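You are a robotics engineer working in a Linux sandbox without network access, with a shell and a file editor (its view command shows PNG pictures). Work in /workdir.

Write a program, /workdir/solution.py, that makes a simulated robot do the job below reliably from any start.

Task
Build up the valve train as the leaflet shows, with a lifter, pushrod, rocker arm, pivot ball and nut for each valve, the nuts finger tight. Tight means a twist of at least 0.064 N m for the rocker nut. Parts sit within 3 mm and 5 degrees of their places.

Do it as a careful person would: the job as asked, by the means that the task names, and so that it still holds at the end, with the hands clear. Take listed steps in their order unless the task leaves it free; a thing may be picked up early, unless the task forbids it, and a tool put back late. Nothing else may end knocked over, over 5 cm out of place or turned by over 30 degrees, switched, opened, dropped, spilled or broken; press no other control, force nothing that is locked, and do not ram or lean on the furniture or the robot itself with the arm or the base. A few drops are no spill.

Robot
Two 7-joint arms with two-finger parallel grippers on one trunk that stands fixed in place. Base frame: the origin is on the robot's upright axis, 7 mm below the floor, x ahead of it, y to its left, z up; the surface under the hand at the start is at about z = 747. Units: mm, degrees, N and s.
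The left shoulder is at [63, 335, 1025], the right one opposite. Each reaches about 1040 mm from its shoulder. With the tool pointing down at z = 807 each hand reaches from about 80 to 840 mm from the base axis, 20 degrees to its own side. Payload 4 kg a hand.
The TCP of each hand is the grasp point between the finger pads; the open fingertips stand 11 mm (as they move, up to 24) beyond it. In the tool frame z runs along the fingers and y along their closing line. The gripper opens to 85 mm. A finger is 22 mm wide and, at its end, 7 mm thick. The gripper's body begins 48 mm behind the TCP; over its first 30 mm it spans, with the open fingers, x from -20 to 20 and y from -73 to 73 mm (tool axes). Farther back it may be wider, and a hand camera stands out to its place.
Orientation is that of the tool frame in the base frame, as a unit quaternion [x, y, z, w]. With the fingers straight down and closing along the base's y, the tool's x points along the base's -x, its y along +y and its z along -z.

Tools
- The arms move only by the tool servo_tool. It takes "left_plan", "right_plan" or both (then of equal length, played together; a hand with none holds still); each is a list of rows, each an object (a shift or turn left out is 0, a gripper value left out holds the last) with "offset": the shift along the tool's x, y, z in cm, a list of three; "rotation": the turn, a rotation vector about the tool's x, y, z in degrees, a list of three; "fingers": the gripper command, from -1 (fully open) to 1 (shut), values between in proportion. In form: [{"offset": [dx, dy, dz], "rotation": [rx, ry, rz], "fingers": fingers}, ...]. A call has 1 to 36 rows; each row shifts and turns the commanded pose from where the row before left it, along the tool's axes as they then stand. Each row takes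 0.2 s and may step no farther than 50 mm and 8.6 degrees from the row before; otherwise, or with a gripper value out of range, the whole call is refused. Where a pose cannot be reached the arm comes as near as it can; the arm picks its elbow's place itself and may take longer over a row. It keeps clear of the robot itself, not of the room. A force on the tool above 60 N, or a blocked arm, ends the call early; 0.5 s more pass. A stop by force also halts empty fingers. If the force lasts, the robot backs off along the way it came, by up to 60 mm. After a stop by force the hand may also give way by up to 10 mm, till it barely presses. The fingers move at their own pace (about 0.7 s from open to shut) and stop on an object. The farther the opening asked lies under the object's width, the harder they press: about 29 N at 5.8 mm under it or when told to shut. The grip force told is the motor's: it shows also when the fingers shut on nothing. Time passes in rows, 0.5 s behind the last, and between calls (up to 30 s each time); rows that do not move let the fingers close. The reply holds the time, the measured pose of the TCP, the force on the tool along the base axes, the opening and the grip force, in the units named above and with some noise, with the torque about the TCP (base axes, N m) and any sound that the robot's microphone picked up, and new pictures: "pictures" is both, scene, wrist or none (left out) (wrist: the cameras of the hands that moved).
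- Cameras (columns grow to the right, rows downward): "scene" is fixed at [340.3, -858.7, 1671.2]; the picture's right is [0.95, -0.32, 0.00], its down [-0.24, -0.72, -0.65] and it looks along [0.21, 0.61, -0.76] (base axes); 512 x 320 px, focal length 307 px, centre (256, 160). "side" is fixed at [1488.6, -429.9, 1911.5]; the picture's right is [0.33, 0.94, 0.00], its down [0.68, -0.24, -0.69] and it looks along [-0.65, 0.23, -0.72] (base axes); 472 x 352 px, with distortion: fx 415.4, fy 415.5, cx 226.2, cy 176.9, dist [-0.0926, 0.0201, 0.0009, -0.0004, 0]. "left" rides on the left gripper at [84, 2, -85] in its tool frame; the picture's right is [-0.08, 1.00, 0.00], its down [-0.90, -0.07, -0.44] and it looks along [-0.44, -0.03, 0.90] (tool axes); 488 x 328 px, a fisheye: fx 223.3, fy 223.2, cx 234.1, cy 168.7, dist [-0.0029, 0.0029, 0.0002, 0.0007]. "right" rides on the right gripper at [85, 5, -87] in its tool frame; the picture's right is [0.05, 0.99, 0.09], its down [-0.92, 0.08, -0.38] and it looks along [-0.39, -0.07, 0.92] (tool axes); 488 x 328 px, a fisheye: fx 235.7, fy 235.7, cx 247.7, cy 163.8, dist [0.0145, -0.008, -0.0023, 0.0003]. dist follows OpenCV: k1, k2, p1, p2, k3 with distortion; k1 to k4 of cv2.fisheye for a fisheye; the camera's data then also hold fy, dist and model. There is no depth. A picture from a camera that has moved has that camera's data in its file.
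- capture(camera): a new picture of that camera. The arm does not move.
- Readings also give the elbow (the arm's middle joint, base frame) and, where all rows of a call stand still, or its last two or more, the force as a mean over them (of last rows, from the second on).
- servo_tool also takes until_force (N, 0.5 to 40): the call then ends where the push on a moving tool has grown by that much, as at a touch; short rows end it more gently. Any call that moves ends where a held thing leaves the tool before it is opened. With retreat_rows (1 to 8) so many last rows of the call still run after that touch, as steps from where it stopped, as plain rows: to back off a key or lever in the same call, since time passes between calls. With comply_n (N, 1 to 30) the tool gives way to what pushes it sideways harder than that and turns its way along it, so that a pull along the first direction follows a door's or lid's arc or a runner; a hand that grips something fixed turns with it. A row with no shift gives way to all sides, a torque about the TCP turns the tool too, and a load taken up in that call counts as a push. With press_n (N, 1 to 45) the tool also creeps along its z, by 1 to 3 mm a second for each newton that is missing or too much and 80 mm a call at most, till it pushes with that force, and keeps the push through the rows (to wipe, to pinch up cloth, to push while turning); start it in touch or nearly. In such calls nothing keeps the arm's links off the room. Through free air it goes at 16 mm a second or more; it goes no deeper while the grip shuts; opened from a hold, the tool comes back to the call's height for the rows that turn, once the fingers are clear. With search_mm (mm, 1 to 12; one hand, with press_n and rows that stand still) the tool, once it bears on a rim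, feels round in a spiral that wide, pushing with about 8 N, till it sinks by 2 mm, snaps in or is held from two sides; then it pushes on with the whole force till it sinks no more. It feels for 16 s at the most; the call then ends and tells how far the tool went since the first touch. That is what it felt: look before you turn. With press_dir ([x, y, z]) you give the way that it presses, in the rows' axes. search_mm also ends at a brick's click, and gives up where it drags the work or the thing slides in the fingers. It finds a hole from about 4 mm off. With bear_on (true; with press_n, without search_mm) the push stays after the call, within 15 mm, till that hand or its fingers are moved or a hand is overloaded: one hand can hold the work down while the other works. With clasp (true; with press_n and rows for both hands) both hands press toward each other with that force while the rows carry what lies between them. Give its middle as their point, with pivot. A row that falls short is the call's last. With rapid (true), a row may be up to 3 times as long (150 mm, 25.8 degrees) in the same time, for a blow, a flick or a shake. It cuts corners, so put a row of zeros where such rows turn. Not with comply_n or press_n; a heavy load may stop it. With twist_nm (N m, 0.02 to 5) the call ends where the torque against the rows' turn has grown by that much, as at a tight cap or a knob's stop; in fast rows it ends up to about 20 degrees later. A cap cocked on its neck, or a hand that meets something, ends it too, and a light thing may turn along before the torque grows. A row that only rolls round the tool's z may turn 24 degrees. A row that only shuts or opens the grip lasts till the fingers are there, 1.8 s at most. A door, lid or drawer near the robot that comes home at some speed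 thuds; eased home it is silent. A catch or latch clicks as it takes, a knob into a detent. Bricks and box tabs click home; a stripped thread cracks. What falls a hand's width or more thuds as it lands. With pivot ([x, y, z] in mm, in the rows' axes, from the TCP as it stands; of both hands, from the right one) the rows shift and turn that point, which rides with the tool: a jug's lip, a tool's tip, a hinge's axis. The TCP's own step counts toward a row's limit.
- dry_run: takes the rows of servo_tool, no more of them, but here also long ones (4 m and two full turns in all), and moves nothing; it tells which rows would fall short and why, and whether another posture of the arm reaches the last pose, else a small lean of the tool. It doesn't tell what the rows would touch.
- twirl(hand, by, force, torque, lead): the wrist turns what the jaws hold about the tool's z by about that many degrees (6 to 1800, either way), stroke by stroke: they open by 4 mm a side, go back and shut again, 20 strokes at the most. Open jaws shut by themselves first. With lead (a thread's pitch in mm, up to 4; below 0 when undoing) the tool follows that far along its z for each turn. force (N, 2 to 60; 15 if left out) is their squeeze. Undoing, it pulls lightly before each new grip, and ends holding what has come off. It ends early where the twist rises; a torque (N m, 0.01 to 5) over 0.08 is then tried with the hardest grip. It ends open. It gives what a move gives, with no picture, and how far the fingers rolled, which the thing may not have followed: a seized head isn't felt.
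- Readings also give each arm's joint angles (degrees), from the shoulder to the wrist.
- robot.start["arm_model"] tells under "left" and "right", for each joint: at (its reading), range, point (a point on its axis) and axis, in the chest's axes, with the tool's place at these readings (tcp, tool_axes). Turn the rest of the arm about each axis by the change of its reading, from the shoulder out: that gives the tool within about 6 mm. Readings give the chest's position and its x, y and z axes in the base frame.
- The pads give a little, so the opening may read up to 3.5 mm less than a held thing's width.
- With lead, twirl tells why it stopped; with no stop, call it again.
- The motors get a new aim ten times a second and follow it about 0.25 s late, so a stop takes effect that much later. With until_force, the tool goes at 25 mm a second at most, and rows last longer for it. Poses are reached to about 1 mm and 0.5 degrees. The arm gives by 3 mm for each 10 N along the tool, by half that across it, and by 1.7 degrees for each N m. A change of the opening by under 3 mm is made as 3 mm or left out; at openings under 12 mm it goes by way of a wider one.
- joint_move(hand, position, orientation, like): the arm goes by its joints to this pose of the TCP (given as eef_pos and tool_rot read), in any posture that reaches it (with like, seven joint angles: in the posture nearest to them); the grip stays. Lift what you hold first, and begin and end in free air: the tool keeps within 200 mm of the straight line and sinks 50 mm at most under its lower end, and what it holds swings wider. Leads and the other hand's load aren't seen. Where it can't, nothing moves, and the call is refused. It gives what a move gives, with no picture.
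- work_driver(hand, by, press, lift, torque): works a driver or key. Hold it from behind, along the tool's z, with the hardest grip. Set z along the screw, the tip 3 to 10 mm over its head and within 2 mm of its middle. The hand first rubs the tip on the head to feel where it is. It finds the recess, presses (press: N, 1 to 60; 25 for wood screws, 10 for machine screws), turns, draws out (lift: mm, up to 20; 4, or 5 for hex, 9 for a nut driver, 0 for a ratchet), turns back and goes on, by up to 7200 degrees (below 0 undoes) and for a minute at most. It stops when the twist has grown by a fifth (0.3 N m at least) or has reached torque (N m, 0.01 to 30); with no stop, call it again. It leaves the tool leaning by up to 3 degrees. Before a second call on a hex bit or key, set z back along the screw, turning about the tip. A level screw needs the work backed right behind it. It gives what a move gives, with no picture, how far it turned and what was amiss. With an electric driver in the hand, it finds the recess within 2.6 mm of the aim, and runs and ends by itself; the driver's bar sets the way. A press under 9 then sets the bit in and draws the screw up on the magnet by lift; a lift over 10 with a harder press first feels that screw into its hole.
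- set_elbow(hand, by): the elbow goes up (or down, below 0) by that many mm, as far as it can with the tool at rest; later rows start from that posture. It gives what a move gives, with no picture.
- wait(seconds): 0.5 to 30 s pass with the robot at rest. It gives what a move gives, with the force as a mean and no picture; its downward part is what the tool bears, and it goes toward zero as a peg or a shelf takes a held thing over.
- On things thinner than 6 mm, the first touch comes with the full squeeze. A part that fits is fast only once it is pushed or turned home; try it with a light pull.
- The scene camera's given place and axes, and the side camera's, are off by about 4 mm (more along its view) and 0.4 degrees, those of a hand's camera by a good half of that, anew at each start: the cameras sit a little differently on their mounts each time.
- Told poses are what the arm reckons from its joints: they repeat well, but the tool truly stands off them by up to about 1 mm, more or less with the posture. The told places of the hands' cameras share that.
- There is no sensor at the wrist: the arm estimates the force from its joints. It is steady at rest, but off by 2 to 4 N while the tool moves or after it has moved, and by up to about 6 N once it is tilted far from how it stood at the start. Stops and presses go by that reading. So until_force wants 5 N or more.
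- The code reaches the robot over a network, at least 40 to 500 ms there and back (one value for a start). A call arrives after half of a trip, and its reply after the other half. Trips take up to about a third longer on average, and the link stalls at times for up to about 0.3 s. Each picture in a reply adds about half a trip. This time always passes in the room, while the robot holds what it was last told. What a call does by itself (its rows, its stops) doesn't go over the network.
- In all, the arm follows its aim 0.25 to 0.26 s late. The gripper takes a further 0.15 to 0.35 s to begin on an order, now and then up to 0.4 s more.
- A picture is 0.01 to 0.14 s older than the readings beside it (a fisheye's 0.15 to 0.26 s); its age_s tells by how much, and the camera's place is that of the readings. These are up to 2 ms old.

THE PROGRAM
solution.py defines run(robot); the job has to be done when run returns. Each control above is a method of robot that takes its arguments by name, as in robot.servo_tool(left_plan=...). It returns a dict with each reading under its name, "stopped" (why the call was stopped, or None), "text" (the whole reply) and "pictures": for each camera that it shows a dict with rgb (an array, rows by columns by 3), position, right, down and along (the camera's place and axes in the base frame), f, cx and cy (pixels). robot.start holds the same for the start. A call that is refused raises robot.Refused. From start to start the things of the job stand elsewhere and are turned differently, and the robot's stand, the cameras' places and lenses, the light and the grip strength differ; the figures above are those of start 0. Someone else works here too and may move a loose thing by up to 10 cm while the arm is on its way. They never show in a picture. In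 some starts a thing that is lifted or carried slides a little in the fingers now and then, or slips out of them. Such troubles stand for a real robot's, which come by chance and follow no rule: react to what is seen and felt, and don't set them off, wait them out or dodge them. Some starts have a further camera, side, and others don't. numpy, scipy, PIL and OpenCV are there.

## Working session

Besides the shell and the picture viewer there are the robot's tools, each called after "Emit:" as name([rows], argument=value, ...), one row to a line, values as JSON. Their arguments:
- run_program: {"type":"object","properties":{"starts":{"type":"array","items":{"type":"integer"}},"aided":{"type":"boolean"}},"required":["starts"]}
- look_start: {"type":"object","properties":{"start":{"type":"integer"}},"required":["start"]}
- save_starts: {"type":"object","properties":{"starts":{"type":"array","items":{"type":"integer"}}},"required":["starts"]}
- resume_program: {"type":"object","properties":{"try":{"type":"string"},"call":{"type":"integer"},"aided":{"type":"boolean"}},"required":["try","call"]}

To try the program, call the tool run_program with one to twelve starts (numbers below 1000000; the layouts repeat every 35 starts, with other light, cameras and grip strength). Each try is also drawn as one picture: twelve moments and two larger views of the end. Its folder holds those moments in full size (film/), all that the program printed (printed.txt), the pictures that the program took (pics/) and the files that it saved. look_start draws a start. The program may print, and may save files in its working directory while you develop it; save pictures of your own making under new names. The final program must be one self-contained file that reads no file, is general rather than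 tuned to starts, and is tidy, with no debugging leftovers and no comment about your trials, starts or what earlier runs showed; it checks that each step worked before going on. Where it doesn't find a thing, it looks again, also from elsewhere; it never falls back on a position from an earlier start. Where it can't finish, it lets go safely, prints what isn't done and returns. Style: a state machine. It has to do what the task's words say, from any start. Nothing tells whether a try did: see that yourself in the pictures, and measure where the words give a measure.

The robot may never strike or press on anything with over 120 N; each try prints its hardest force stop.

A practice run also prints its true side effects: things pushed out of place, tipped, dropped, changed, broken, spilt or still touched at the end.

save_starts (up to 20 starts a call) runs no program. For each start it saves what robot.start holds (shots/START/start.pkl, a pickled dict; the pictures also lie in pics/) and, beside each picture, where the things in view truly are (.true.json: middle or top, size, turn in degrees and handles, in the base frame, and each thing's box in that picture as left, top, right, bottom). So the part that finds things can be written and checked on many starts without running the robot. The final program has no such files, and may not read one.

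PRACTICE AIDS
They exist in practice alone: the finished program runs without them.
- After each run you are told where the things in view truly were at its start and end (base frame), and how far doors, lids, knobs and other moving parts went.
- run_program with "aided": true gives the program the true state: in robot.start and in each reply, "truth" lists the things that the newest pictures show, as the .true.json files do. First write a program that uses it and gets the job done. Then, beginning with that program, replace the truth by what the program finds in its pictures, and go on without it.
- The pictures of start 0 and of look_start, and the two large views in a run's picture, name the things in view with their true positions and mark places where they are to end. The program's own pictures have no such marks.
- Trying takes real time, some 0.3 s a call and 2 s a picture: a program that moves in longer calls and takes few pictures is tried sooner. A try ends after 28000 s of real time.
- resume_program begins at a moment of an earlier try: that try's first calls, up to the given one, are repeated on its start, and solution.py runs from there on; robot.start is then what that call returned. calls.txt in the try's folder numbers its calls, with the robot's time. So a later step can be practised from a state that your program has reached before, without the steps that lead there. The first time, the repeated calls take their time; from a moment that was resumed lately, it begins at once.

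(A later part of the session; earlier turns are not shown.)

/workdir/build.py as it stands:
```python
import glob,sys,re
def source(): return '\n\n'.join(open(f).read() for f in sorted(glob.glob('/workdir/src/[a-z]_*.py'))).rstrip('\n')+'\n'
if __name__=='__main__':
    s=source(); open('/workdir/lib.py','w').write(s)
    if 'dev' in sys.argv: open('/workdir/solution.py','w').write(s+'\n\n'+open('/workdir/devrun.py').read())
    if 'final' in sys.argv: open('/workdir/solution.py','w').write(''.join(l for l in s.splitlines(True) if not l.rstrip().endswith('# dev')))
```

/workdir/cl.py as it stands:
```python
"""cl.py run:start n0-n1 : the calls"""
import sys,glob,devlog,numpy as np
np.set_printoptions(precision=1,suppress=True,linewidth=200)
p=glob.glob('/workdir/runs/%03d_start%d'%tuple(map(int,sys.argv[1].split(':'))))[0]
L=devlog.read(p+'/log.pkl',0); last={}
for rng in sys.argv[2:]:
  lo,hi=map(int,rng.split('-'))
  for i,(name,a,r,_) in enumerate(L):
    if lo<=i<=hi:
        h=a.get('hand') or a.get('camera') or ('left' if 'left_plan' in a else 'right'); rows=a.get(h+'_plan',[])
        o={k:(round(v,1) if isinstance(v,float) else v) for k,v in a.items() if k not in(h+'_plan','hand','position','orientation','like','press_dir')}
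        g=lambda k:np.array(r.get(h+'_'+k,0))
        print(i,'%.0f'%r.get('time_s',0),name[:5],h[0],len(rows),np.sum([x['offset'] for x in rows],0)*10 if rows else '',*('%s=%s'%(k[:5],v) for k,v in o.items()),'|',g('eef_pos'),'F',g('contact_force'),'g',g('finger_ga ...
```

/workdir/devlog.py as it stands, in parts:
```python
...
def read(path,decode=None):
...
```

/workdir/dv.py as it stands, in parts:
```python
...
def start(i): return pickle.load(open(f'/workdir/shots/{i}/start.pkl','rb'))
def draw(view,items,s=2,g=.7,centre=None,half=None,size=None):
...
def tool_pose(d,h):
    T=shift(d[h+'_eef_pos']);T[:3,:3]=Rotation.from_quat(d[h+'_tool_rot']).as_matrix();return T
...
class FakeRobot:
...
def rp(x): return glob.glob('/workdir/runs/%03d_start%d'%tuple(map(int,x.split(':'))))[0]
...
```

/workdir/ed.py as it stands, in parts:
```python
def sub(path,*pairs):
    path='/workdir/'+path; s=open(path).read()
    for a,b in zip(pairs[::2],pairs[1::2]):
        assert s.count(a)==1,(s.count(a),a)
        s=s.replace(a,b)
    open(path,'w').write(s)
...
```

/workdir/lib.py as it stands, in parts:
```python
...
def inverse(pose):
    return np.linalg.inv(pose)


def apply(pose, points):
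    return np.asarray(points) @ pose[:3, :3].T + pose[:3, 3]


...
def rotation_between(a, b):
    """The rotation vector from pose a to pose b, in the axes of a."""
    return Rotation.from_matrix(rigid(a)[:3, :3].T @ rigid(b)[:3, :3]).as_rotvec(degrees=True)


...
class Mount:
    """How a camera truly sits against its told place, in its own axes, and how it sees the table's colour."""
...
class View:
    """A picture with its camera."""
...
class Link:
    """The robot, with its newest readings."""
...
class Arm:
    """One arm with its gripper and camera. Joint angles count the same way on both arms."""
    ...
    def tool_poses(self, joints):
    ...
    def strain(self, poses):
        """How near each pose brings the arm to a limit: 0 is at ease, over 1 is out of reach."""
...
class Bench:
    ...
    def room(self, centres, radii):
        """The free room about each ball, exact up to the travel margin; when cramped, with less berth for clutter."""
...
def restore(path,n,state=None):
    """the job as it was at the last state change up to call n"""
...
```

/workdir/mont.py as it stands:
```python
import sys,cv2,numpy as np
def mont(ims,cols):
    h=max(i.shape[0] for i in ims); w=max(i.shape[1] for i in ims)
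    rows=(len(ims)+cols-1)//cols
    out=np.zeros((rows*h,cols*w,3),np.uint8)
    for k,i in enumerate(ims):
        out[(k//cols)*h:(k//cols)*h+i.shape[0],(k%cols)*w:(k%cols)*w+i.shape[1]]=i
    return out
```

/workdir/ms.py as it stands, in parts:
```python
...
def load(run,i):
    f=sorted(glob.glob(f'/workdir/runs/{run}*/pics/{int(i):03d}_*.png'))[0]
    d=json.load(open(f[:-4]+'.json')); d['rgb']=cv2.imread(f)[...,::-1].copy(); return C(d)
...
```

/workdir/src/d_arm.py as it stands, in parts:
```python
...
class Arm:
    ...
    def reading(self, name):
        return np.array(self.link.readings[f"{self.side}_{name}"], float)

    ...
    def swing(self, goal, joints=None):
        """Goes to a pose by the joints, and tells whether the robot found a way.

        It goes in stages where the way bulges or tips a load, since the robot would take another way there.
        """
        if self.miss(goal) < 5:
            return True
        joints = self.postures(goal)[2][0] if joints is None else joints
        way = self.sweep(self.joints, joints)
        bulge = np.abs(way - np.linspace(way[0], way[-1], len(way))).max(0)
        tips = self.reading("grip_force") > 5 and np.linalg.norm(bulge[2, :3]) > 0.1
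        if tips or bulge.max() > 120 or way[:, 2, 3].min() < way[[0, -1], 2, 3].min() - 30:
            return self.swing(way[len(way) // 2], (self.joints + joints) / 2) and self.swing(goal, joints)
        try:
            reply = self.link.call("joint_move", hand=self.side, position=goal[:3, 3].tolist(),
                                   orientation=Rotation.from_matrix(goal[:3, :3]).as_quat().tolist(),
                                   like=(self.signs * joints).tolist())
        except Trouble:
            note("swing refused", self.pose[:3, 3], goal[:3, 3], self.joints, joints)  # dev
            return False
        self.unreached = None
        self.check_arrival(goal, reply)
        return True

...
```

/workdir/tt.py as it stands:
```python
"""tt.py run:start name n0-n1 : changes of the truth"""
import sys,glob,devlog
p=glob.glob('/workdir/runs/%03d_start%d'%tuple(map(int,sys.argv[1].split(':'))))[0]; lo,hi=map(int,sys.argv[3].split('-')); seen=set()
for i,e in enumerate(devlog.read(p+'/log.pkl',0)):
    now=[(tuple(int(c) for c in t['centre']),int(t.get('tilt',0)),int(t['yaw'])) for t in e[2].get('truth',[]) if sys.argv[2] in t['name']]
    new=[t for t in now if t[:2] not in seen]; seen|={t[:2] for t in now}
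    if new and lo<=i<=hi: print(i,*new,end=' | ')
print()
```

```bash
cd /workdir && cat > t43.py <<'E'
from dv import *
rows=[]
for p in sorted(glob.glob('runs/02[2-4]_start*')):
    L=devlog.read(p+'/log.pkl',0); last={}
    link=Link(FakeRobot(devlog.read(p+'/log.pkl',1)[0][2])); A={s:Arm(link,s) for s in('left','right')}
    for i,(name,a,r,_) in enumerate(L):
        if name=='joint_move' and isinstance(r,dict) and r.get('time_s') and not r.get('stopped'):
            h=a['hand']; arm=A[h]; j0=np.array(last[h+'_joint angles'])*arm.signs; j1=np.array(r[h+'_joint angles'])*arm.signs; like=np.array(a['like'])*arm.signs
            w1=arm.tool_poses(np.linspace(j0,j1,21)); w2=arm.tool_poses(np.linspace(j0,like,21))
            pts=np.array([[0,0,20,1],[81,0,-99,1]]).T
            dev=np.linalg.norm((w1@pts-w2@pts)[:,:3],axis=1).max()
            rows.append((dev,p[5:],i,j0,like,j1,arm.strain(w2[-1])[0]))
        if isinstance(r,dict): last.update(r)
rows.sort(key=lambda r:-r[0]); d=np.array([r[0] for r in rows]); print(len(d),np.percentile(d,[50,90,99,99.7]))
for r in rows[:25]: print('%.0f'%r[0],r[1],r[2],r[3].round().astype(int),r[4].round().astype(int),(r[5]-r[4]).round().astype(int),'%.2f'%r[6])
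pickle.dump(rows,open('cache/swings.pkl','wb'))
E
python t43.py
```

```text
5591 [1.76 2.58 4.44 5.94]
11 024_start17 3 [  51   31 -106   82   31  105  130] [ 58  23 -53  77  15  99  65] [-1  1  2 -1  0  0  0] 0.00
10 023_start5 1504 [-11  62   2  34  27 111 -93] [ 50  -4   0 107  -7  62  40] [-7  0  6  0  1  0 -1] 0.00
10 024_start21 514 [ 49   0  -7 135 -22  57 122] [ -71    0    0  134   26   51 -123] [ 45  -1 -45   1  -1   0   1] 0.24
9 022_start24 491 [ -22   52   -1   58   26   92 -115] [ -15   19    0  135  119   20 -149] [ 3  0 -4  0 -2  2  1] 0.58
8 024_start4 227 [-47  47  -7  39  -8 103 125] [ 25  -2   0 125 -49  54 114] [-8  0  8  0  0  0  0] 0.00
8 024_start21 1070 [ 39   0   2 134 -22  57 121] [ -71    0    0  134   26   51 -123] [ 37  -1 -38   1  -1   0   0] 0.24
7 024_start21 833 [ 41   0   0 135 -22  57 122] [ -71    0    0  134   26   51 -123] [ 36  -1 -36   1  -1   0   0] 0.24
7 023_start0 803 [-20  53  -1  38   4  88  -2] [ 34   0   0 108 -12  61  32] [-6  0  6  0  0  0  0] 0.00
7 022_start14 828 [ 13  33   2  67  41  67 -51] [ 23  54   0  15   0 111  16] [ 1  0 -5 -1  4  1 -1] 1.03
7 024_start7 494 [-36  13  -5 111  28  58 -13] [ 23  54   0  17   1 111  30] [ 0  0 -4  0  3  0 -1] 0.98
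7 023_start9 476 [-37  69   2  24  20 101  -8] [-20  36   0  95  -8  24  52] [ 2  0 -2  0  3  0 -3] 0.00
6 023_start3 1504 [ -3  53  -1  50 -13  91 135] [ 50  -3   0 112 -14  67  63] [-6  0  5  0  0  0 -1] 0.00
6 024_start12 266 [ 40  23  -1 101 -25  37 -15] [ 46  62   0  26 -21 111  64] [ 1  0 -3  0  3  0 -1] 0.78
6 023_start2 279 [ 36  56  -2  31  17  80 132] [ 46   7   0 102 -11  62  60] [-5  0  5  0  0  0  0] 0.00
6 024_start11 359 [ 28  46   0  41  10 110  31] [ 34   5   0 113  -2  55 -90] [-6  0  6  0 -1  0  0] 0.00
6 023_start3 1191 [-64  14  -2  74   0  92  -1] [ 34  -1   0 128 -43  31 136] [-22   0  22  -1   1   0  -1] 0.04
6 023_start3 1351 [-64  15  -2  74   1  92  -1] [ 34  -1   0 128 -43  31 136] [-21   0  20   0   0   0   0] 0.04
6 023_start5 1650 [-44   2   9 131  20  45 -79] [ -8   2   0 132  20  44 -74] [-20  -1  22   1  -1   0   2] 0.00
6 024_start12 128 [ 68  18 -26 112  -8  54 -76] [ 47  17 -20 113  -3  50 -22] [ 3  0 -4  1  1  0 -1] 0.00
6 023_start3 967 [-63  15  -3  73   1  92  -1] [ 33  -1   0 128 -43  31 135] [-20   0  19  -1   0   0  -1] 0.00
6 023_start9 304 [ -3   7   1  90   7  78 -30] [-70  -1   0 109  14  62 -62] [ 24   1 -23  -1   0   0   1] 0.00
5 023_start2 981 [12 66 -1 20 11 96 90] [ 46   7   0 102 -11  62  60] [-3  0  3  0 -1  0  0] 0.00
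5 022_start23 84 [-48  63  -4  21   6  94 135] [-41  28   0 103 -16  41 129] [ 3  0 -4  0  2  0 -2] 0.00
5 023_start3 291 [  6  -6  -1 137  -9  36  20] [-42   2   0 130  16  40 -66] [ 23   0 -24   1   1   0  -2] 0.00
5 022_start23 163 [-53  63 -23  36  36  70 129] [-32  39   0  94 -38  38 138] [ 2  0 -3  0  3 -1 -2] 0.09
```

```bash
cd /workdir && cat > t44.py <<'E'
from dv import *
rows=pickle.load(open('cache/swings.pkl','rb'))
for j,lim in ((6,160),(5,111),(3,138),(4,125)):
    print('joint',j+1,sorted([(round(abs(r[4][j]),1),round(np.abs(r[5]-r[4]).max(),0)) for r in rows if abs(r[4][j])>lim])[-14:])
print(sorted([(round(abs(r[4][3]),1),round(np.abs(r[5]-r[4]).max(),0)) for r in rows])[:8])
print(sorted([(round(abs(r[4][5]),1),round(np.abs(r[5]-r[4]).max(),0)) for r in rows])[:8])
print(start(0)['arm_model']['right']['range'])
E
python t44.py 2>&1 | sed 's/np.float64//g'
```

```text
joint 7 [((165.2), (1.0)), ((165.4), (4.0)), ((165.6), (2.0)), ((165.6), (3.0)), ((165.6), (4.0)), ((165.8), (1.0)), ((165.8), (5.0)), ((165.9), (4.0)), ((166.0), (4.0)), ((166.1), (2.0)), ((166.1), (3.0)), ((166.2), (1.0)), ((166.4), (0.0)), ((166.8), (1.0))]
joint 6 [((111.0), (2.0)), ((111.1), (4.0)), ((111.3), (2.0)), ((111.4), (0.0)), ((112.0), (3.0)), ((112.8), (3.0)), ((112.9), (3.0))]
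joint 4 [((138.9), (2.0)), ((138.9), (3.0)), ((138.9), (3.0)), ((138.9), (3.0)), ((139.0), (3.0)), ((139.2), (1.0)), ((139.3), (1.0)), ((139.3), (2.0)), ((139.4), (3.0)), ((139.7), (1.0)), ((139.7), (1.0)), ((139.7), (5.0)), ((139.9), (2.0)), ((140.0), (3.0))]
joint 5 [((125.6), (1.0)), ((126.0), (2.0)), ((126.2), (1.0)), ((126.5), (4.0)), ((126.5), (5.0)), ((129.6), (1.0))]
[((15.2), (5.0)), ((16.7), (4.0)), ((18.2), (2.0)), ((18.2), (2.0)), ((19.0), (1.0)), ((19.2), (0.0)), ((19.2), (0.0)), ((19.2), (0.0))]
[((9.7), (2.0)), ((11.6), (1.0)), ((12.4), (2.0)), ((13.8), (3.0)), ((14.1), (2.0)), ((14.3), (2.0)), ((14.4), (2.0)), ((14.8), (4.0))]
[[-175.0, 175.0], [-126.0, 126.0], [-175.0, 175.0], [2.0, 145.0], [-175.0, 175.0], [-117.0, 117.0], [-175.0, 175.0]]
```

```bash
cd /workdir && cat > t45.py <<'E'
from dv import *
from scipy.optimize import least_squares
p=rp('24:7'); L=devlog.read(p+'/log.pkl',0)
job,st,_=restore(p,533); b=job.bench; arm=job.arm
like=np.array(L[534][1]['like'])*arm.signs; G=arm.tool_poses(like[None])[0]; obs=tool_pose(L[534][2],'right'); j0=arm.joints
def err(a,b): return np.r_[a[:3,3]-b[:3,3],3*rotation_between(a,b)]
for sgn in (1,-1):
  j=like.copy()
  for j3 in sgn*np.arange(0,70,8):
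    f=lambda x: err(arm.tool_poses(np.insert(x,2,j3)[None])[0],G)
    j=np.insert(least_squares(f,np.delete(j,2)).x,2,j3)
    W=arm.tool_poses(np.linspace(j0,j,201)); e=[np.linalg.norm(err(w,obs)[3:]) for w in W]; k=np.argmin(e)
    print(j.round(),k/200,err(W[k],obs).round(1),np.linspace(j0,j,201)[k].round())
print(L[534][2]['text'][900:1500])
E
python t45.py
```

```text
[-49.  27.   0. 133.  76.  40. 166.] 0.235 [ 4.9 -3.1 31.9 -8.9 10.1  6.2] [-5. 34. -0. 66. 18. 85. 51.]
[-55.  27.   8. 133.  74.  37. 168.] 0.235 [  9.1  -4.5  32.3 -11.9  10.3   5.6] [-7. 34.  2. 66. 17. 84. 51.]
[-61.  28.  16. 133.  72.  33. 170.] 0.235 [ 13.3  -6.2  32.  -14.5  10.5   4.7] [-8. 34.  4. 66. 17. 84. 52.]
[-67.  29.  24. 133.  70.  29. 173.] 0.23 [ 18.   -7.7  32.  -16.1   9.5   7. ] [-9. 34.  5. 65. 16. 83. 51.]
[-73.  30.  32. 133.  66.  25. 176.] 0.23 [ 22.3 -10.8  29.5 -17.9   9.    5.1] [-10.  35.   7.  65.  15.  82.  52.]
[-79.  32.  40. 133.  61.  21. 182.] 0.225 [ 27.  -14.6  26.6 -18.    6.8   5.8] [-11.  35.   9.  65.  13.  82.  53.]
[-84.  35.  48. 133.  51.  16. 191.] 0.22 [ 31.4 -22.1  21.3 -16.3   2.8   4.4] [-12.  36.  10.  64.  11.  81.  54.]
[-89.  39.  56. 133.  32.  12. 210.] 0.21 [ 34.9 -37.2  14.  -10.2  -6.1   1.9] [-12.  37.  12.  64.   7.  81.  56.]
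[-93.  44.  64. 133.  -5.  10. 247.] 0.19 [ 36.5 -64.1   9.    2.8 -23.3  -0.5] [-11.  37.  12.  62.  -1.  82.  59.]
[-49.  27.   0. 133.  76.  40. 166.] 0.235 [ 4.9 -3.1 31.9 -8.9 10.1  6.2] [-5. 34. -0. 66. 18. 85. 51.]
[-43.  27.  -8. 133.  77.  44. 165.] 0.24 [-0.  -2.7 29.5 -6.3 10.9  3. ] [-4. 34. -2. 66. 18. 86. 51.]
[-37.  28. -16. 133.  78.  48. 164.] 0.24 [-4.5 -1.9 27.8 -2.7 10.7  3.1] [-2. 34. -4. 66. 19. 87. 51.]
[-31.  29. -24. 133.  79.  52. 163.] 0.24 [-9.3 -1.4 25.4  1.2 10.7  2.9] [-1. 34. -6. 66. 19. 88. 51.]
[-25.  30. -32. 133.  80.  56. 162.] 0.24 [-14.4  -1.3  22.3   5.6  10.9   2.6] [ 0. 35. -8. 66. 19. 89. 50.]
[-19.  32. -40. 133.  81.  61. 161.] 0.24 [-20.1  -1.6  18.5  10.5  11.5   1.8] [  2.  35. -10.  66.  19.  90.  50.]
[-14.  35. -48. 133.  82.  66. 160.] 0.24 [-26.6  -2.6  13.7  16.   12.4   0.7] [  3.  36. -12.  66.  19.  91.  50.]
[ -9.  39. -56. 133.  83.  72. 159.] 0.235 [-32.7  -3.7   9.6  22.5  13.1   2.7] [  4.  37. -13.  66.  19.  93.  49.]
[ -5.  44. -64. 133.  84.  80. 158.] 0.23 [-39.7  -5.8   4.5  29.8  14.4   4.1] [  5.  38. -15.  65.  19.  95.  48.]
ured one
```

```bash
cd /workdir && cat > t46.py <<'E'
from dv import *
rows=[]
for p in sorted(glob.glob('runs/02[34]_start*')):
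    L=devlog.read(p+'/log.pkl',0); last={}
    link=Link(FakeRobot(devlog.read(p+'/log.pkl',1)[0][2])); A={s:Arm(link,s) for s in('left','right')}
    for i,(name,a,r,x) in enumerate(L):
        if name=='joint_move' and isinstance(r,dict) and r.get('time_s') and not r.get('stopped'):
            h=a['hand']; arm=A[h]; j0=np.array(last[h+'_joint angles'])*arm.signs; j1=np.array(r[h+'_joint angles'])*arm.signs
            w=arm.tool_poses(np.linspace(j0,j1,41))
            rows.append(dict(p=p[5:],i=i,dt=r['time_s']-last['time_s'],x=x,x0=L[i-1][3],j0=j0,j1=j1,w=w,grip=last[h+'_grip_force'],h=h,prev=L[i-1][0],pic=bool(L[i-1][1].get('pictures')) if i>1 else True))
        if isinstance(r,dict): last.update(r)
pickle.dump(rows,open('cache/swings2.pkl','wb'))
print(len(rows)); print([(r['x'],r['x0']) for r in rows[5:8]])
E
python t46.py; cat devlog.py
```

```text
4081
[(1799101026.5565925, 1799101021.786609), (1799101034.8156288, 1799101031.0950933), (1799101042.756779, 1799101039.8855376)]
"""dev wrapper: logs every reply"""
import pickle,sys,time,cv2,numpy as np,traceback
class Logged:
    def __init__(s,r,old=None):
        s.r=r; s.start=r.start; s.Refused=r.Refused; s.f=open('log.pkl','wb'); s.n=0; s.t=r.start['time_s']
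        if old is None: s.put('start',{},r.start)
        else:
            for e in old: pickle.dump(e,s.f)
            s.n=len(old)-1
    def put(s,name,args,rep):
        rep=dict(rep); s.t=rep.get('time_s',s.t)
        rep['pictures']={k:dict(p,rgb=cv2.imencode('.png',np.ascontiguousarray(p['rgb']))[1]) for k,p in rep.get('pictures',{}).items()}
        pickle.dump((name,args,rep,time.time()),s.f); s.f.flush()
    def __getattr__(s,name):
        def f(**a):
            s.n+=1
            try: rep=getattr(s.r,name)(**a)
            except s.Refused as e: s.put(name,a,{'refused':str(e)}); raise
            s.put(name,a,rep); return rep
        return f
def read(path,decode=None):
    out=[]
    with open(path,'rb') as f:
        while True:
            try: e=pickle.load(f)
            except EOFError: break
            if decode is None or len(out)<decode:
                for p in e[2].get('pictures',{}).values(): p['rgb']=cv2.imdecode(p['rgb'],1)
            out.append(e)
    return out
```

```bash
cd /workdir && cat > t47.py <<'E'
from dv import *
R=[r for r in pickle.load(open('cache/swings2.pkl','rb')) if not r['pic']]
dq=np.array([np.abs(r['j1']-r['j0']) for r in R]); dt=np.array([r['dt'] for r in R])
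ln=np.array([np.linalg.norm(np.diff(r['w'][:,:3,3],axis=0),axis=1).sum() for r in R])
sp=np.array([np.linalg.norm(np.diff(r['w'][:,:3,3],axis=0),axis=1).max()*40 for r in R])
im=np.full((500,1200,3),255,np.uint8)
for q,l,t in zip(dq.max(1),sp,dt):
    c=(255,0,0) if l/q<4 else (0,0,255)
    cv2.circle(im,(int(q*1.8),499-int(t*30)),1,c,-1); cv2.circle(im,(600+int(l*.5),499-int(t*30)),1,c,-1)
cv2.imwrite('v/a.png',im); print(len(R))
E
python t47.py
```

```text
2361
```

View /workdir/v/a.png

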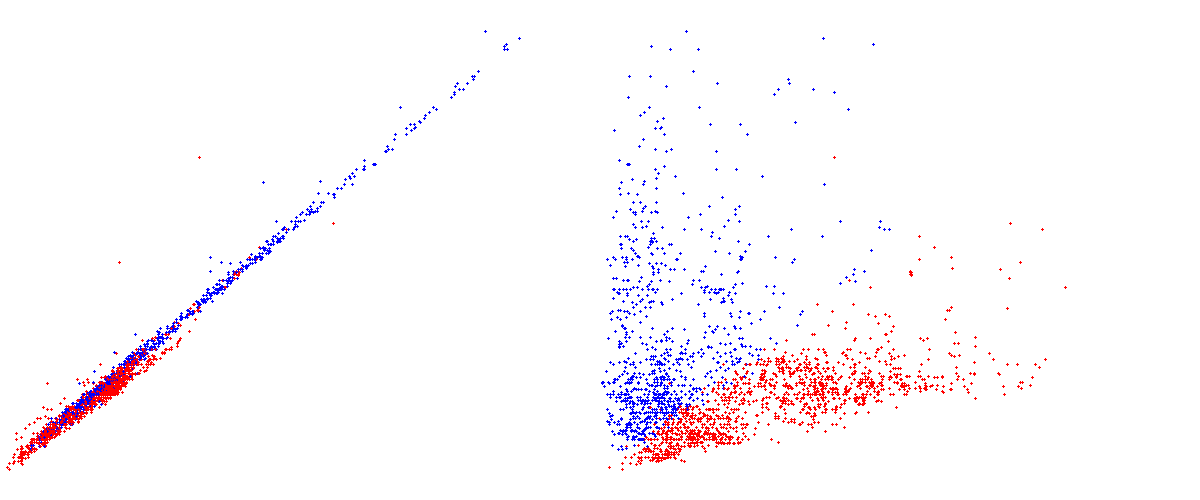

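```bash
cd /workdir && cat > t47.py <<'E'
from dv import *
R=[r for r in pickle.load(open('cache/swings2.pkl','rb'))]
dq=np.array([np.abs(r['j1']-r['j0']).max() for r in R]); dt=np.array([r['dt'] for r in R]); res=dt-dq/20
for p in {r['p'] for r in R}:
    m=np.array([r['p']==p for r in R]); res[m]-=np.median(res[m&np.array([not r['pic'] for r in R])])
k=0
for i in np.argsort(-res):
    r=R[i]
    if r['pic']: continue
    w=r['w']; print('%.1f'%res[i],r['p'],r['i'],r['h'][0],r['prev'][:5],'g%.0f'%r['grip'],r['j0'].round().astype(int),r['j1'].round().astype(int),'bulge %.0f'%np.abs(w-np.linspace(w[0],w[-1],len(w))).max())
    k+=1
    if k>13: break
print()
for i in np.argsort([-abs(r['j1'][4]-r['j0'][4])*abs(r['j1'][3]-r['j0'][3]) for r in R])[:8]:
    r=R[i]; print('%.1f'%res[i],r['p'],r['i'],r['h'][0],r['j0'].round().astype(int),r['j1'].round().astype(int))
E
python t47.py
```

```text
5.0 023_start2 1086 l servo g0 [-26  50  -3  85 -17  63  43] [-62  32  -2 130  94  24 152] bulge 99
3.7 023_start2 1060 r servo g0 [ -6  72   7  28  22  97 -68] [-62  15  -4  74   1  92  -1] bulge 110
2.5 023_start5 792 r servo g0 [-11  32   0 104   1  44 -41] [-10  26   0 118  12  23 105] bulge 5
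1.6 023_start9 197 l servo g0 [ 23  44  -1  84 -38  61 -10] [  2  38   1  89 -11  59 -22] bulge 9
1.3 024_start26 842 r servo g0 [-35  35   1 114  20  33 -21] [-24  24  -1 122  10  25  96] bulge 1
1.3 024_start21 1019 r servo g0 [ -16    8    1  132   36   46 -118] [ 31  14  -3 125  -1  36 152] bulge 15
1.1 024_start21 496 r servo g0 [  8   4   3 126  12  45 -67] [ 34  15  -3 123  -1  37 155] bulge 4
0.9 024_start21 1047 l servo g0 [ -65   48    2   51    2   84 -128] [-79  38  -1  92  40  52 -52] bulge 14
0.9 024_start17 726 l servo g35 [-73  55  17  23  -7  78 -16] [-74  48  14  44  14  74   2] bulge 4
0.9 024_start12 696 l servo g38 [-73  59  32  15 -22  84 -14] [-73  57  23  25   2  80   9] bulge 3
0.9 023_start9 304 l joint g0 [ -3   7   1  90   7  78 -30] [-46   0 -23 108  13  62 -61] bulge 45
0.9 023_start2 139 l servo g0 [-31  49   0  49   4  67 -25] [ -55   26    2   84   30   48 -142] bulge 6
0.9 024_start21 412 r servo g0 [ 25  44  -2  53  -5  90 137] [ 13  39   2  72  -1  74 -41] bulge 4
0.8 023_start2 1348 r servo g41 [ -9  64  -2  45  25  56 120] [ 3 55 -1 53 14 56 56] bulge 3

-0.6 023_start2 489 l [-32  54  -3  30   2 102 129] [ 16  25   0 129 -82  36 140]
1.6 023_start0 1195 r [ 59  35  -3  86 -50  69 119] [-21  21  -3 139  89  17 142]
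0.0 023_start2 441 l [-66  35  -1 136 129  33 153] [-44  44   0  83  -1  58 -10]
0.2 023_start2 1448 r [  -4   13    6  128   87   25 -133] [  34   32   -1   67  -21   74 -127]
0.5 023_start10 184 l [ 33  70  -2  46 -19 101 123] [ -5  30   0 122  65  25  78]
0.3 023_start2 1178 r [  61   26    1  140 -123   24 -147] [  49   46    3   78  -20   72 -124]
-0.5 024_start26 204 l [-34  54  -5  26  -1 108 127] [ 22  12   2 126 -64  40 105]
-0.3 023_start9 60 l [ 42  33  -4 131 -90  33 116] [ 29  68   0  42 -19 104 117]
```

```bash
cd /workdir && cat > t48.py <<'E'
from dv import *
p=rp('24:7'); L=devlog.read(p+'/log.pkl',1)
job,st,_=restore(p,533); b=job.bench; arm=job.arm
obs=tool_pose(L[534][2],'right'); H=arm.hand; c=apply(obs,H[:,:3]); room=b.room(c,H[:,3]); print(room.min(),H[room.argmin()],apply(inverse(b.engine),c[room.argmin()]))
ims=[]
for cam in ('scene','side'):
    if cam in L[0][2]['pictures']:
        v=View(L[0][2]['pictures'][cam],Mount()); ims.append(draw(v,[(H[:,:3],obs)],centre=obs[:3,3],half=110,size=660))
cv2.imwrite('v/a.png',mont(ims,2))
for n in (533,534,535): print([(t['name'][:9],np.round(t['centre']),round(t['yaw']),t.get('tilt')) for t in L[n][2]['truth'] if np.linalg.norm(np.array(t['centre'])-(600,-250,950))<70])
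E
python t48.py; grep -n "^534\|^ *534" runs/024_start7/calls.txt | head -3
```

```text
-3.18167709708455 [ -7.7  -18.3   20.41   3.3 ] [-16.53 -93.64 217.65]
[('pressed r', array([ 617., -251.,  969.]), -97, 1), ('pivot bal', array([ 611., -250.,  969.]), -120, 1), ('pushrod', array([ 567., -245.,  897.]), -103, 16), ('pressed r', array([ 624., -196.,  969.]), -97, 1)]
[('pressed r', array([ 617., -252.,  969.]), -99, 12), ('pivot bal', array([ 611., -250.,  970.]), -122, 6), ('pushrod', array([ 567., -244.,  897.]), -101, 16), ('pressed r', array([ 624., -196.,  969.]), -97, 1)]
[('pressed r', array([ 617., -252.,  969.]), -100, 1), ('pivot bal', array([ 611., -250.,  969.]), -122, 1), ('pushrod', array([ 567., -244.,  897.]), -101, 16), ('pressed r', array([ 624., -196.,  969.]), -97, 1)]
534:534 1246.8 s joint_move
```

View /workdir/v/a.png

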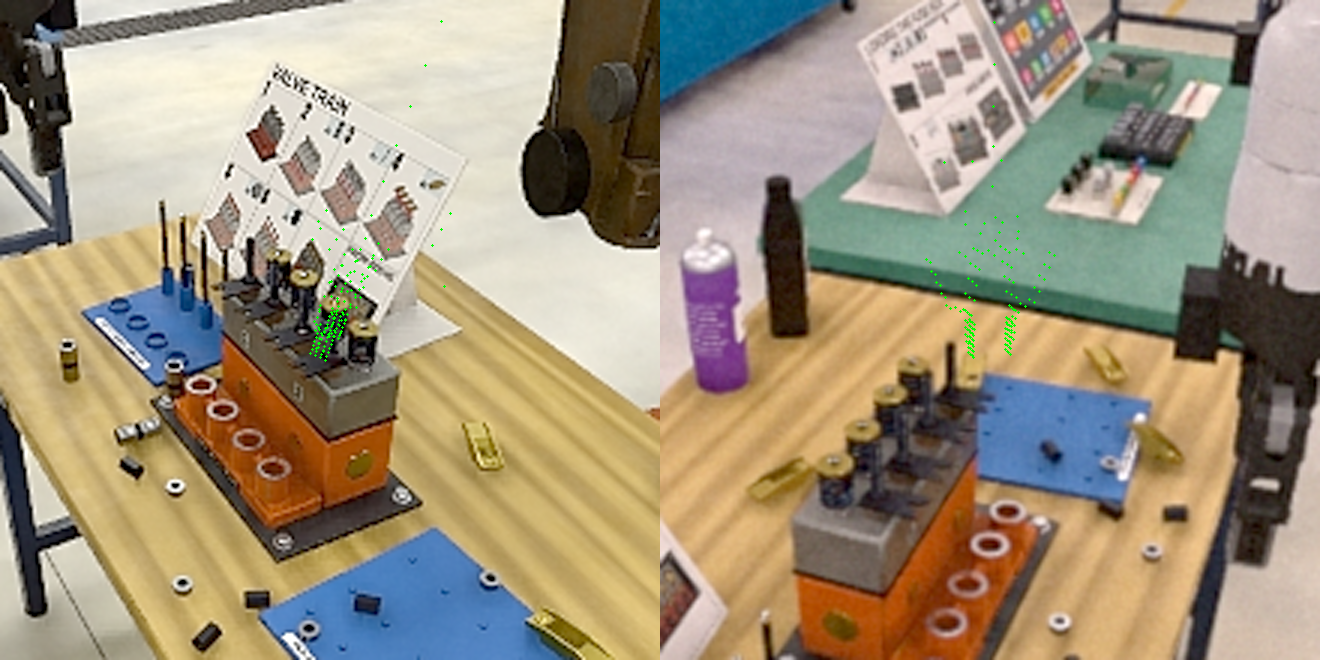

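```bash
cd /workdir && python - <<'E'
import devlog,numpy as np
L=devlog.read('runs/024_start7/log.pkl',0)
a=L[534][1]; r=L[533][2]
s=dict(hand='right',position=list(map(float,r['right_eef_pos'])),orientation=list(map(float,r['right_tool_rot'])),like=list(map(float,r['right_joint angles'])))
open('solution.py','w').write(f'''
def run(robot):
    s={s!r}
    a={a!r}
    t=0
    for g in (s,a,s,a,s):
        r=robot.joint_move(**g); print(round(r['time_s']-t,1),r['right_joint angles'],r['right_eef_pos'],r['stopped']); t=r['time_s']
    print(r['text'][-300:])
''')
E
```

```text
(no output)
```

Emit:
run_program(starts=[25], aided=true)

```text
start 25: the program ran to its end; ended at 43 s after 5 calls; force stops 0; side effects: none; picture: runs/025_start25/film.png
truly, at the start (base frame, mm): hydraulic lifter middle [273.0, 149.0, 766.0], turned 159.0 degrees; pushrod middle [506.0, 386.0, 820.0], turned -105.0 degrees; pressed rocker arm middle [650.0, -58.0, 751.0], turned -50.0 degrees; pivot ball middle [358.0, -179.0, 757.0], turned 111.0 degrees; hydraulic lifter middle [336.0, 170.0, 766.0], turned 82.0 degrees; pushrod middle [494.0, 339.0, 820.0], turned -105.0 degrees; pressed rocker arm middle [286.0, -247.0, 751.0], turned -159.0 degrees; pivot ball middle [589.0, -133.0, 747.0], turned 38.0 degrees; hydraulic lifter middle [626.0, 336.0, 766.0], turned 149.0 degrees; pushrod middle [481.0, 291.0, 820.0], turned -105.0 degrees; pressed rocker arm middle [366.0, -443.0, 751.0], turned 150.0 degrees; pivot ball middle [385.0, -91.0, 755.0], turned -143.0 degrees; hydraulic lifter middle [546.0, 255.0, 766.0], turned -64.0 degrees; pushrod middle [469.0, 244.0, 820.0], turned -105.0 degrees; pressed rocker arm middle [524.0, -321.0, 761.0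], turned 162.0 degrees; pivot ball middle [351.0, -125.0, 757.0], turned -36.0 degrees
truly, at the end (base frame, mm): hydraulic lifter middle [273.0, 149.0, 766.0], turned 159.0 degrees; pushrod middle [506.0, 386.0, 820.0], turned -105.0 degrees; pressed rocker arm middle [650.0, -58.0, 751.0], turned -50.0 degrees; pivot ball middle [358.0, -179.0, 757.0], turned 111.0 degrees; hydraulic lifter middle [336.0, 170.0, 766.0], turned 82.0 degrees; pushrod middle [494.0, 339.0, 820.0], turned -105.0 degrees; pressed rocker arm middle [286.0, -247.0, 751.0], turned -159.0 degrees; pivot ball middle [589.0, -133.0, 747.0], turned 38.0 degrees; hydraulic lifter middle [626.0, 336.0, 766.0], turned 149.0 degrees; pushrod middle [481.0, 291.0, 820.0], turned -105.0 degrees; pressed rocker arm middle [366.0, -443.0, 751.0], turned 150.0 degrees; pivot ball middle [385.0, -91.0, 755.0], turned -143.0 degrees; hydraulic lifter middle [546.0, 255.0, 766.0], turned -64.0 degrees; pushrod middle [469.0, 244.0, 820.0], turned -105.0 degrees; pressed rocker arm middle [524.0, -321.0, 761.0], turned 162.0 degrees; pivot ball middle [351.0, -125.0, 757.0], turned -36.0 degrees
8.8 [9.1, 35.8, 2.2, 45.2, -1.0, 99.1, -14.3] [611.0, -250.6, 1105.2] None
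8.6 [-46.7, 27.0, 3.3, 133.2, -75.8, 41.9, -165.9] [423.2, -452.6, 865.3] None
8.7 [7.9, 35.7, -0.9, 45.2, 0.7, 98.9, -15.5] [611.1, -249.9, 1106.5] None
8.5 [-47.8, 26.9, 1.8, 133.3, -75.6, 41.2, -166.4] [423.1, -452.2, 865.6] None
8.6 [7.5, 36.0, -1.8, 44.9, 1.3, 99.3, -16.0] [611.1, -250.0, 1105.6] None
orce: [-0.9, 0.0, -1.0]
right_moment: [0.04, -0.2, -0.09]
right_finger_gap: 85.1
right_grip_force: 0.1
right_joint angles: [7.5, 36.0, -1.8, 44.9, 1.3, 99.3, -16.0]
right_elbow: [305.8, -303.0, 1365.0]
chest position: [0.1, 0.1, 1024.8]
chest axes: [[1.0, 0.0, 0.0], [0.0, 1.0, 0.0], [0.0, 0.0, 1.0]]
```

```bash
cd /workdir && ls runs/025_start25 runs/025_start25/film runs/025_start25/pics; cat runs/025_start25/calls.txt; python -c "
import cv2,glob
print([cv2.imread(f).shape for f in sorted(glob.glob('runs/025_start25/film/*'))][:3])"
```

```text
runs/025_start25:
calls.txt
film
film.png
pics
printed.txt
solution.py

runs/025_start25/film:
00_0s.png
01_9s.png
02_9s.png
03_17s.png
04_17s.png
05_26s.png
06_26s.png
07_35s.png
08_35s.png
09_43s.png
10_43s.png
11_43s.png

runs/025_start25/pics:
000_left.json
000_left.png
000_right.json
000_right.png
000_scene.json
000_scene.png
000_side.json
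000_side.png
1 8.8 s joint_move
2 17.4 s joint_move
3 26.1 s joint_move
4 34.6 s joint_move
5 43.2 s joint_move
[(400, 640, 3), (400, 640, 3), (400, 640, 3)]
```

View /workdir/runs/025_start25/film.png

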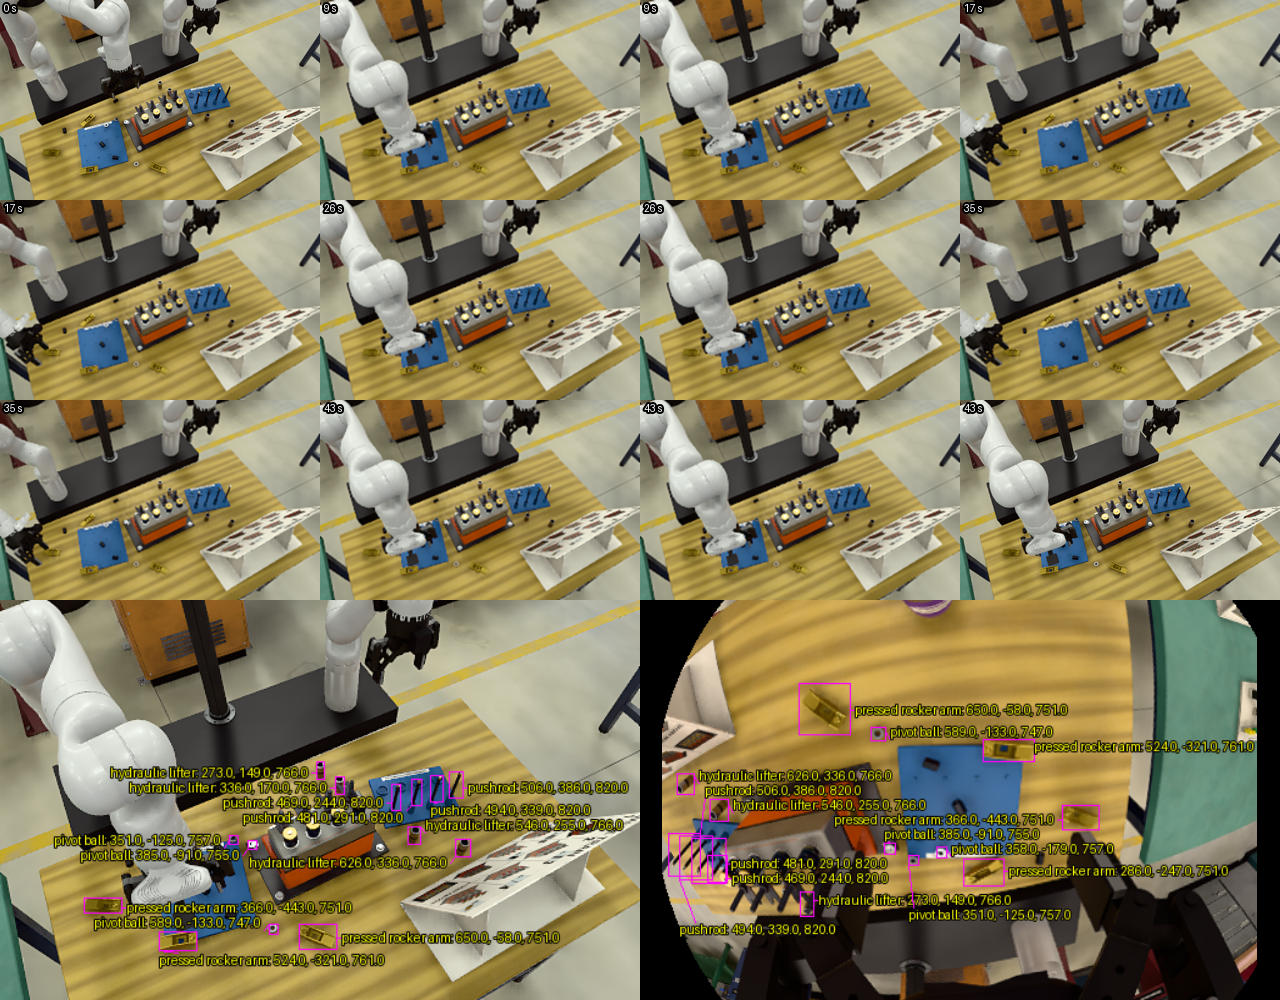

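```bash
cd /workdir && cat > t49.py <<'E'
from dv import *
import collections
C=collections.Counter()
for p in sorted(glob.glob('runs/0[12][0-9]_start*')):
    if not os.path.exists(p+'/log.pkl'): continue
    L=devlog.read(p+'/log.pkl',1); last={}
    try: link=Link(FakeRobot(L[0][2])); A={s:Arm(link,s) for s in('left','right')}
    except Exception: continue
    for i,(name,a,r,x) in enumerate(L):
        if name=='joint_move' and 'like' in a and (r.get('refused') or r.get('stopped')):
            h=a['hand']; arm=A[h]; j0=np.array(last[h+'_joint angles'])*arm.signs; like=np.array(a['like'])*arm.signs
            w=arm.tool_poses(np.linspace(j0,like,201)); bulge=np.abs(w-np.linspace(w[0],w[-1],len(w))).max(0); tag='%s %d grip %.0f gap %.0f bulge %.0f tip %.2f'%(p[5:],i,last[h+'_grip_force'],last[h+'_finger_gap'],bulge.max(),np.linalg.norm(bulge[2,:3]))
            if r.get('refused'):
                if not C[r['refused']]: print(r['refused'][:400])
                C[r['refused']]+=1
                if C[r['refused']]<7: print('  R',tag)
            else:
                j=np.array(r[h+'_joint angles'])*arm.signs; d=like-j0; s=(j-j0)@d/(d@d); k=int(np.clip(s,0,1)*200)
                print('S',tag,'share %.2f'%s,(j-j0-s*d).round().astype(int),'off %.0f'%np.linalg.norm(w[:,:3,3]-r[h+'_eef_pos'],axis=1).min(),r['stopped'][22:42])
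        last.update(r)
print(C.values())
E
python t49.py | cut -c1-400 | head -60
```

```text
it found no way there; nothing moved
  R 017_start7 184 grip 35 gap 8 bulge 16 tip 0.42
S 018_start14 195 grip 31 gap 8 bulge 17 tip 0.19 share 0.17 [-1  4  0 -9  1 12  5] off 1 he held thing left t
S 018_start19 427 grip 30 gap 17 bulge 11 tip 0.02 share 0.99 [ 0  0 -1  0  1  0  0] off 1 the held thing left 
  R 018_start23 71 grip 39 gap 20 bulge 27 tip 0.10
  R 020_start1 436 grip 21 gap 19 bulge 8 tip 0.43
S 020_start30 336 grip 21 gap 8 bulge 7 tip 0.00 share 0.48 [0 0 0 0 0 0 0] off 2 he held thing left t
S 020_start30 1426 grip 21 gap 24 bulge 6 tip 0.06 share 0.76 [ 3  0 -2  1 -1 -2  2] off 1 the held thing left 
  R 022_start1 73 grip 22 gap 21 bulge 59 tip 0.82
S 022_start13 159 grip 28 gap 22 bulge 5 tip 0.48 share 0.60 [  6  22  -2 -43   7  47  -2] off 44 he arm was blocked (
  R 022_start13 611 grip 29 gap 19 bulge 20 tip 0.75
  R 022_start13 661 grip 29 gap 19 bulge 22 tip 0.72
S 022_start14 581 grip 32 gap 21 bulge 12 tip 0.20 share 0.98 [ 0  0  0  0 -1  1  0] off 1 the held thing left 
S 022_start30 221 grip 21 gap 8 bulge 6 tip 0.00 share 0.86 [0 0 0 0 0 0 0] off 1 he held thing left t
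S 023_start3 281 grip 33 gap 20 bulge 12 tip 0.02 share 0.28 [ 0  0  0  1  0 -1  0] off 1 the held thing left 
S 024_start21 228 grip 39 gap 8 bulge 14 tip 0.01 share 0.73 [ 1  0 -1  0  0  0  0] off 1 he held thing left t
S 024_start26 554 grip 26 gap 18 bulge 10 tip 0.07 share 0.67 [ 0  2  1 -4  0  6  0] off 1 the held thing left 
S 024_start7 534 grip 0 gap 30 bulge 50 tip 0.83 share 0.26 [ 1  1  6  2 -9 -4  3] off 19 the force on the too
dict_values([16])
```

```bash
cd /workdir && python - <<'E'
import ed
ed.sub('src/d_arm.py','''        tips = self.reading("grip_force") > 5 and np.linalg.norm(bulge[2, :3]) > 0.1
        if tips or bulge.max() > 120 or''','''        tips = np.linalg.norm(bulge[2, :3]) > (0.1 if self.reading("grip_force") > 5 else 0.3)
        if tips or bulge.max() > 80 or''')
E
cat ed.py; J=1 python cl.py 24:21 219-229; python tt.py 24:21 pushrod 220-240; cat ok.py
```

```text
def sub(path,*pairs):
    path='/workdir/'+path; s=open(path).read()
    for a,b in zip(pairs[::2],pairs[1::2]):
        assert s.count(a)==1,(s.count(a),a)
        s=s.replace(a,b)
    open(path,'w').write(s)
def between(path,a,b,new):
    path='/workdir/'+path; s=open(path).read(); i=s.index(a); j=len(s) if b is None else s.index(b,i+1)
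    open(path,'w').write(s[:i]+new+s[j:])
219 520 joint l 0  | [399.4 168.3 950.5] F [-0.7  1.4 -2.4] g 24.5 J [ 24  18   1 104  -3  63 -28] 
220 521 servo l 1 [-0.3 -0.3  0. ] | [399.  168.5 950.4] F [-0.5  1.2 -1.8] g 24.5 J [ 24  18   1 104  -3  62 -28] 
221 522 servo l 2 [0 0 0] pictu=wrist | [398.9 168.4 950.5] F [-0.5  1.3 -1.8] g 24.5 J [ 24  18   1 104  -3  62 -28] 
222 523 servo l 1 [ 0.1 -0.5  9. ] | [397.9 168.9 941.8] F [-0.9  1.4 -0.9] g 24.5 J [ 24  19   1 105  -3  61 -27] 
223 525 servo l 7 [ 0.4  0.1 31.2] until=8 | [395.7 168.4 909.7] F [-1.4 -0.2 -0.8] g 24.5 J [ 24  21   1 108  -3  55 -28] 
224 526 servo l 2 [ 0.2 -0.1  8. ] | [395.6 168.7 901.8] F [-0.9  0.  -0.3] g 24.5 J [ 24  22   1 109  -3  53 -28] 
225 528 servo l 2 [0 0 0] | [395.7 168.7 902. ] F [-0.9  0.  -0.2] g 7.9 J [ 24  22   1 109  -3  53 -28] 
226 529 servo l 5 [ -2.7  -0.1 -42. ] | [396.4 169.6 945. ] F [-1.8  0.  -1.4] g 7.9 J [ 24  18   1 105  -3  61 -28] 
227 530 servo l 2 [ -2.4  -0.1 -29.9] | [396.8 168.9 974.4] F [-1.2  0.1 -2.9] g 7.9 J [ 24  16   1 102  -3  66 -28] 
228 533 joint l 0  | [ 284.3   54.8 1013.1] F [-0.5  0.3 -1.6] g 0.0 J [ 48  10  -1 101  -2  71  10] stopped (left hand): the held thing left the tool;
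229 534 servo l 2 [0 0 0] | [ 285.3   55.2 1012.8] F [-0.6  0.  -1.1] g 0.0 J [ 48  10  -1 101  -2  71  10] 
225 ((392, 169, 827), 1, -94) | 226 ((393, 169, 870), 2, -95) | 227 ((393, 169, 899), 2, -95) | 228 ((185, 45, 644), 164, -100) | 229 ((297, -33, 30), 73, -62) | 236 ((298, -33, 30), 73, -57) | 
"""ok.py RUN : end state by the last truth seen at each seat; slips"""
from dv import *
import re
for d in sorted(glob.glob('/workdir/runs/%03d_start*'%int(sys.argv[1])),key=lambda p:int(p.split('start')[1])):
    L=devlog.read(d+'/log.pkl',0); R=[r for r in records(d) if r['tag']=='state']
    if not R: print(d,'no table'); continue
    E=R[-1]['engine']; bad=[]; worst=0
    for k in KINDS:
        for v in range(4):
            c=on_valve(E,v,FITTINGS[k].seat)[:3,3]; last=None
            for i,e in enumerate(L):
                for t in e[2].get('truth',[]):
                    if k.name in t['name'] and not(k is ROCKER and 'nut' in t['name']) and np.linalg.norm(t['centre']-c)<22: last=(i,t)
            if last is None:
                if k is not NUT: bad.append(f'{k.name}{v} unseen')
                continue
            off=np.linalg.norm(last[1]['centre']-c); tilt=last[1].get('tilt',0)
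            if k in(PUSHROD,NUT): tilt=min(tilt,180-tilt)
            tilt=abs(tilt-16*(k is PUSHROD))
            if k is not NUT and (off>2.6 or tilt>4): bad.append(f'{k.name}{v} @{last[0]} off {off:.1f} tilt {tilt:.0f}')
            elif k is not NUT: worst=max(worst,off)
    slips=[]
    for i,e in enumerate(L):
        if 'left the tool' in str(e[2].get('stopped')):
            h='left' if 'left hand' in e[2]['stopped'] else 'right'; slips.append('%d:%s'%(i,apply(inverse(rigid(E)),e[2][h+'_eef_pos']).round().astype(int)))
    print(d.split('start')[1],'worst %.1f'%worst,bad or 'OK','slips',*slips)
```

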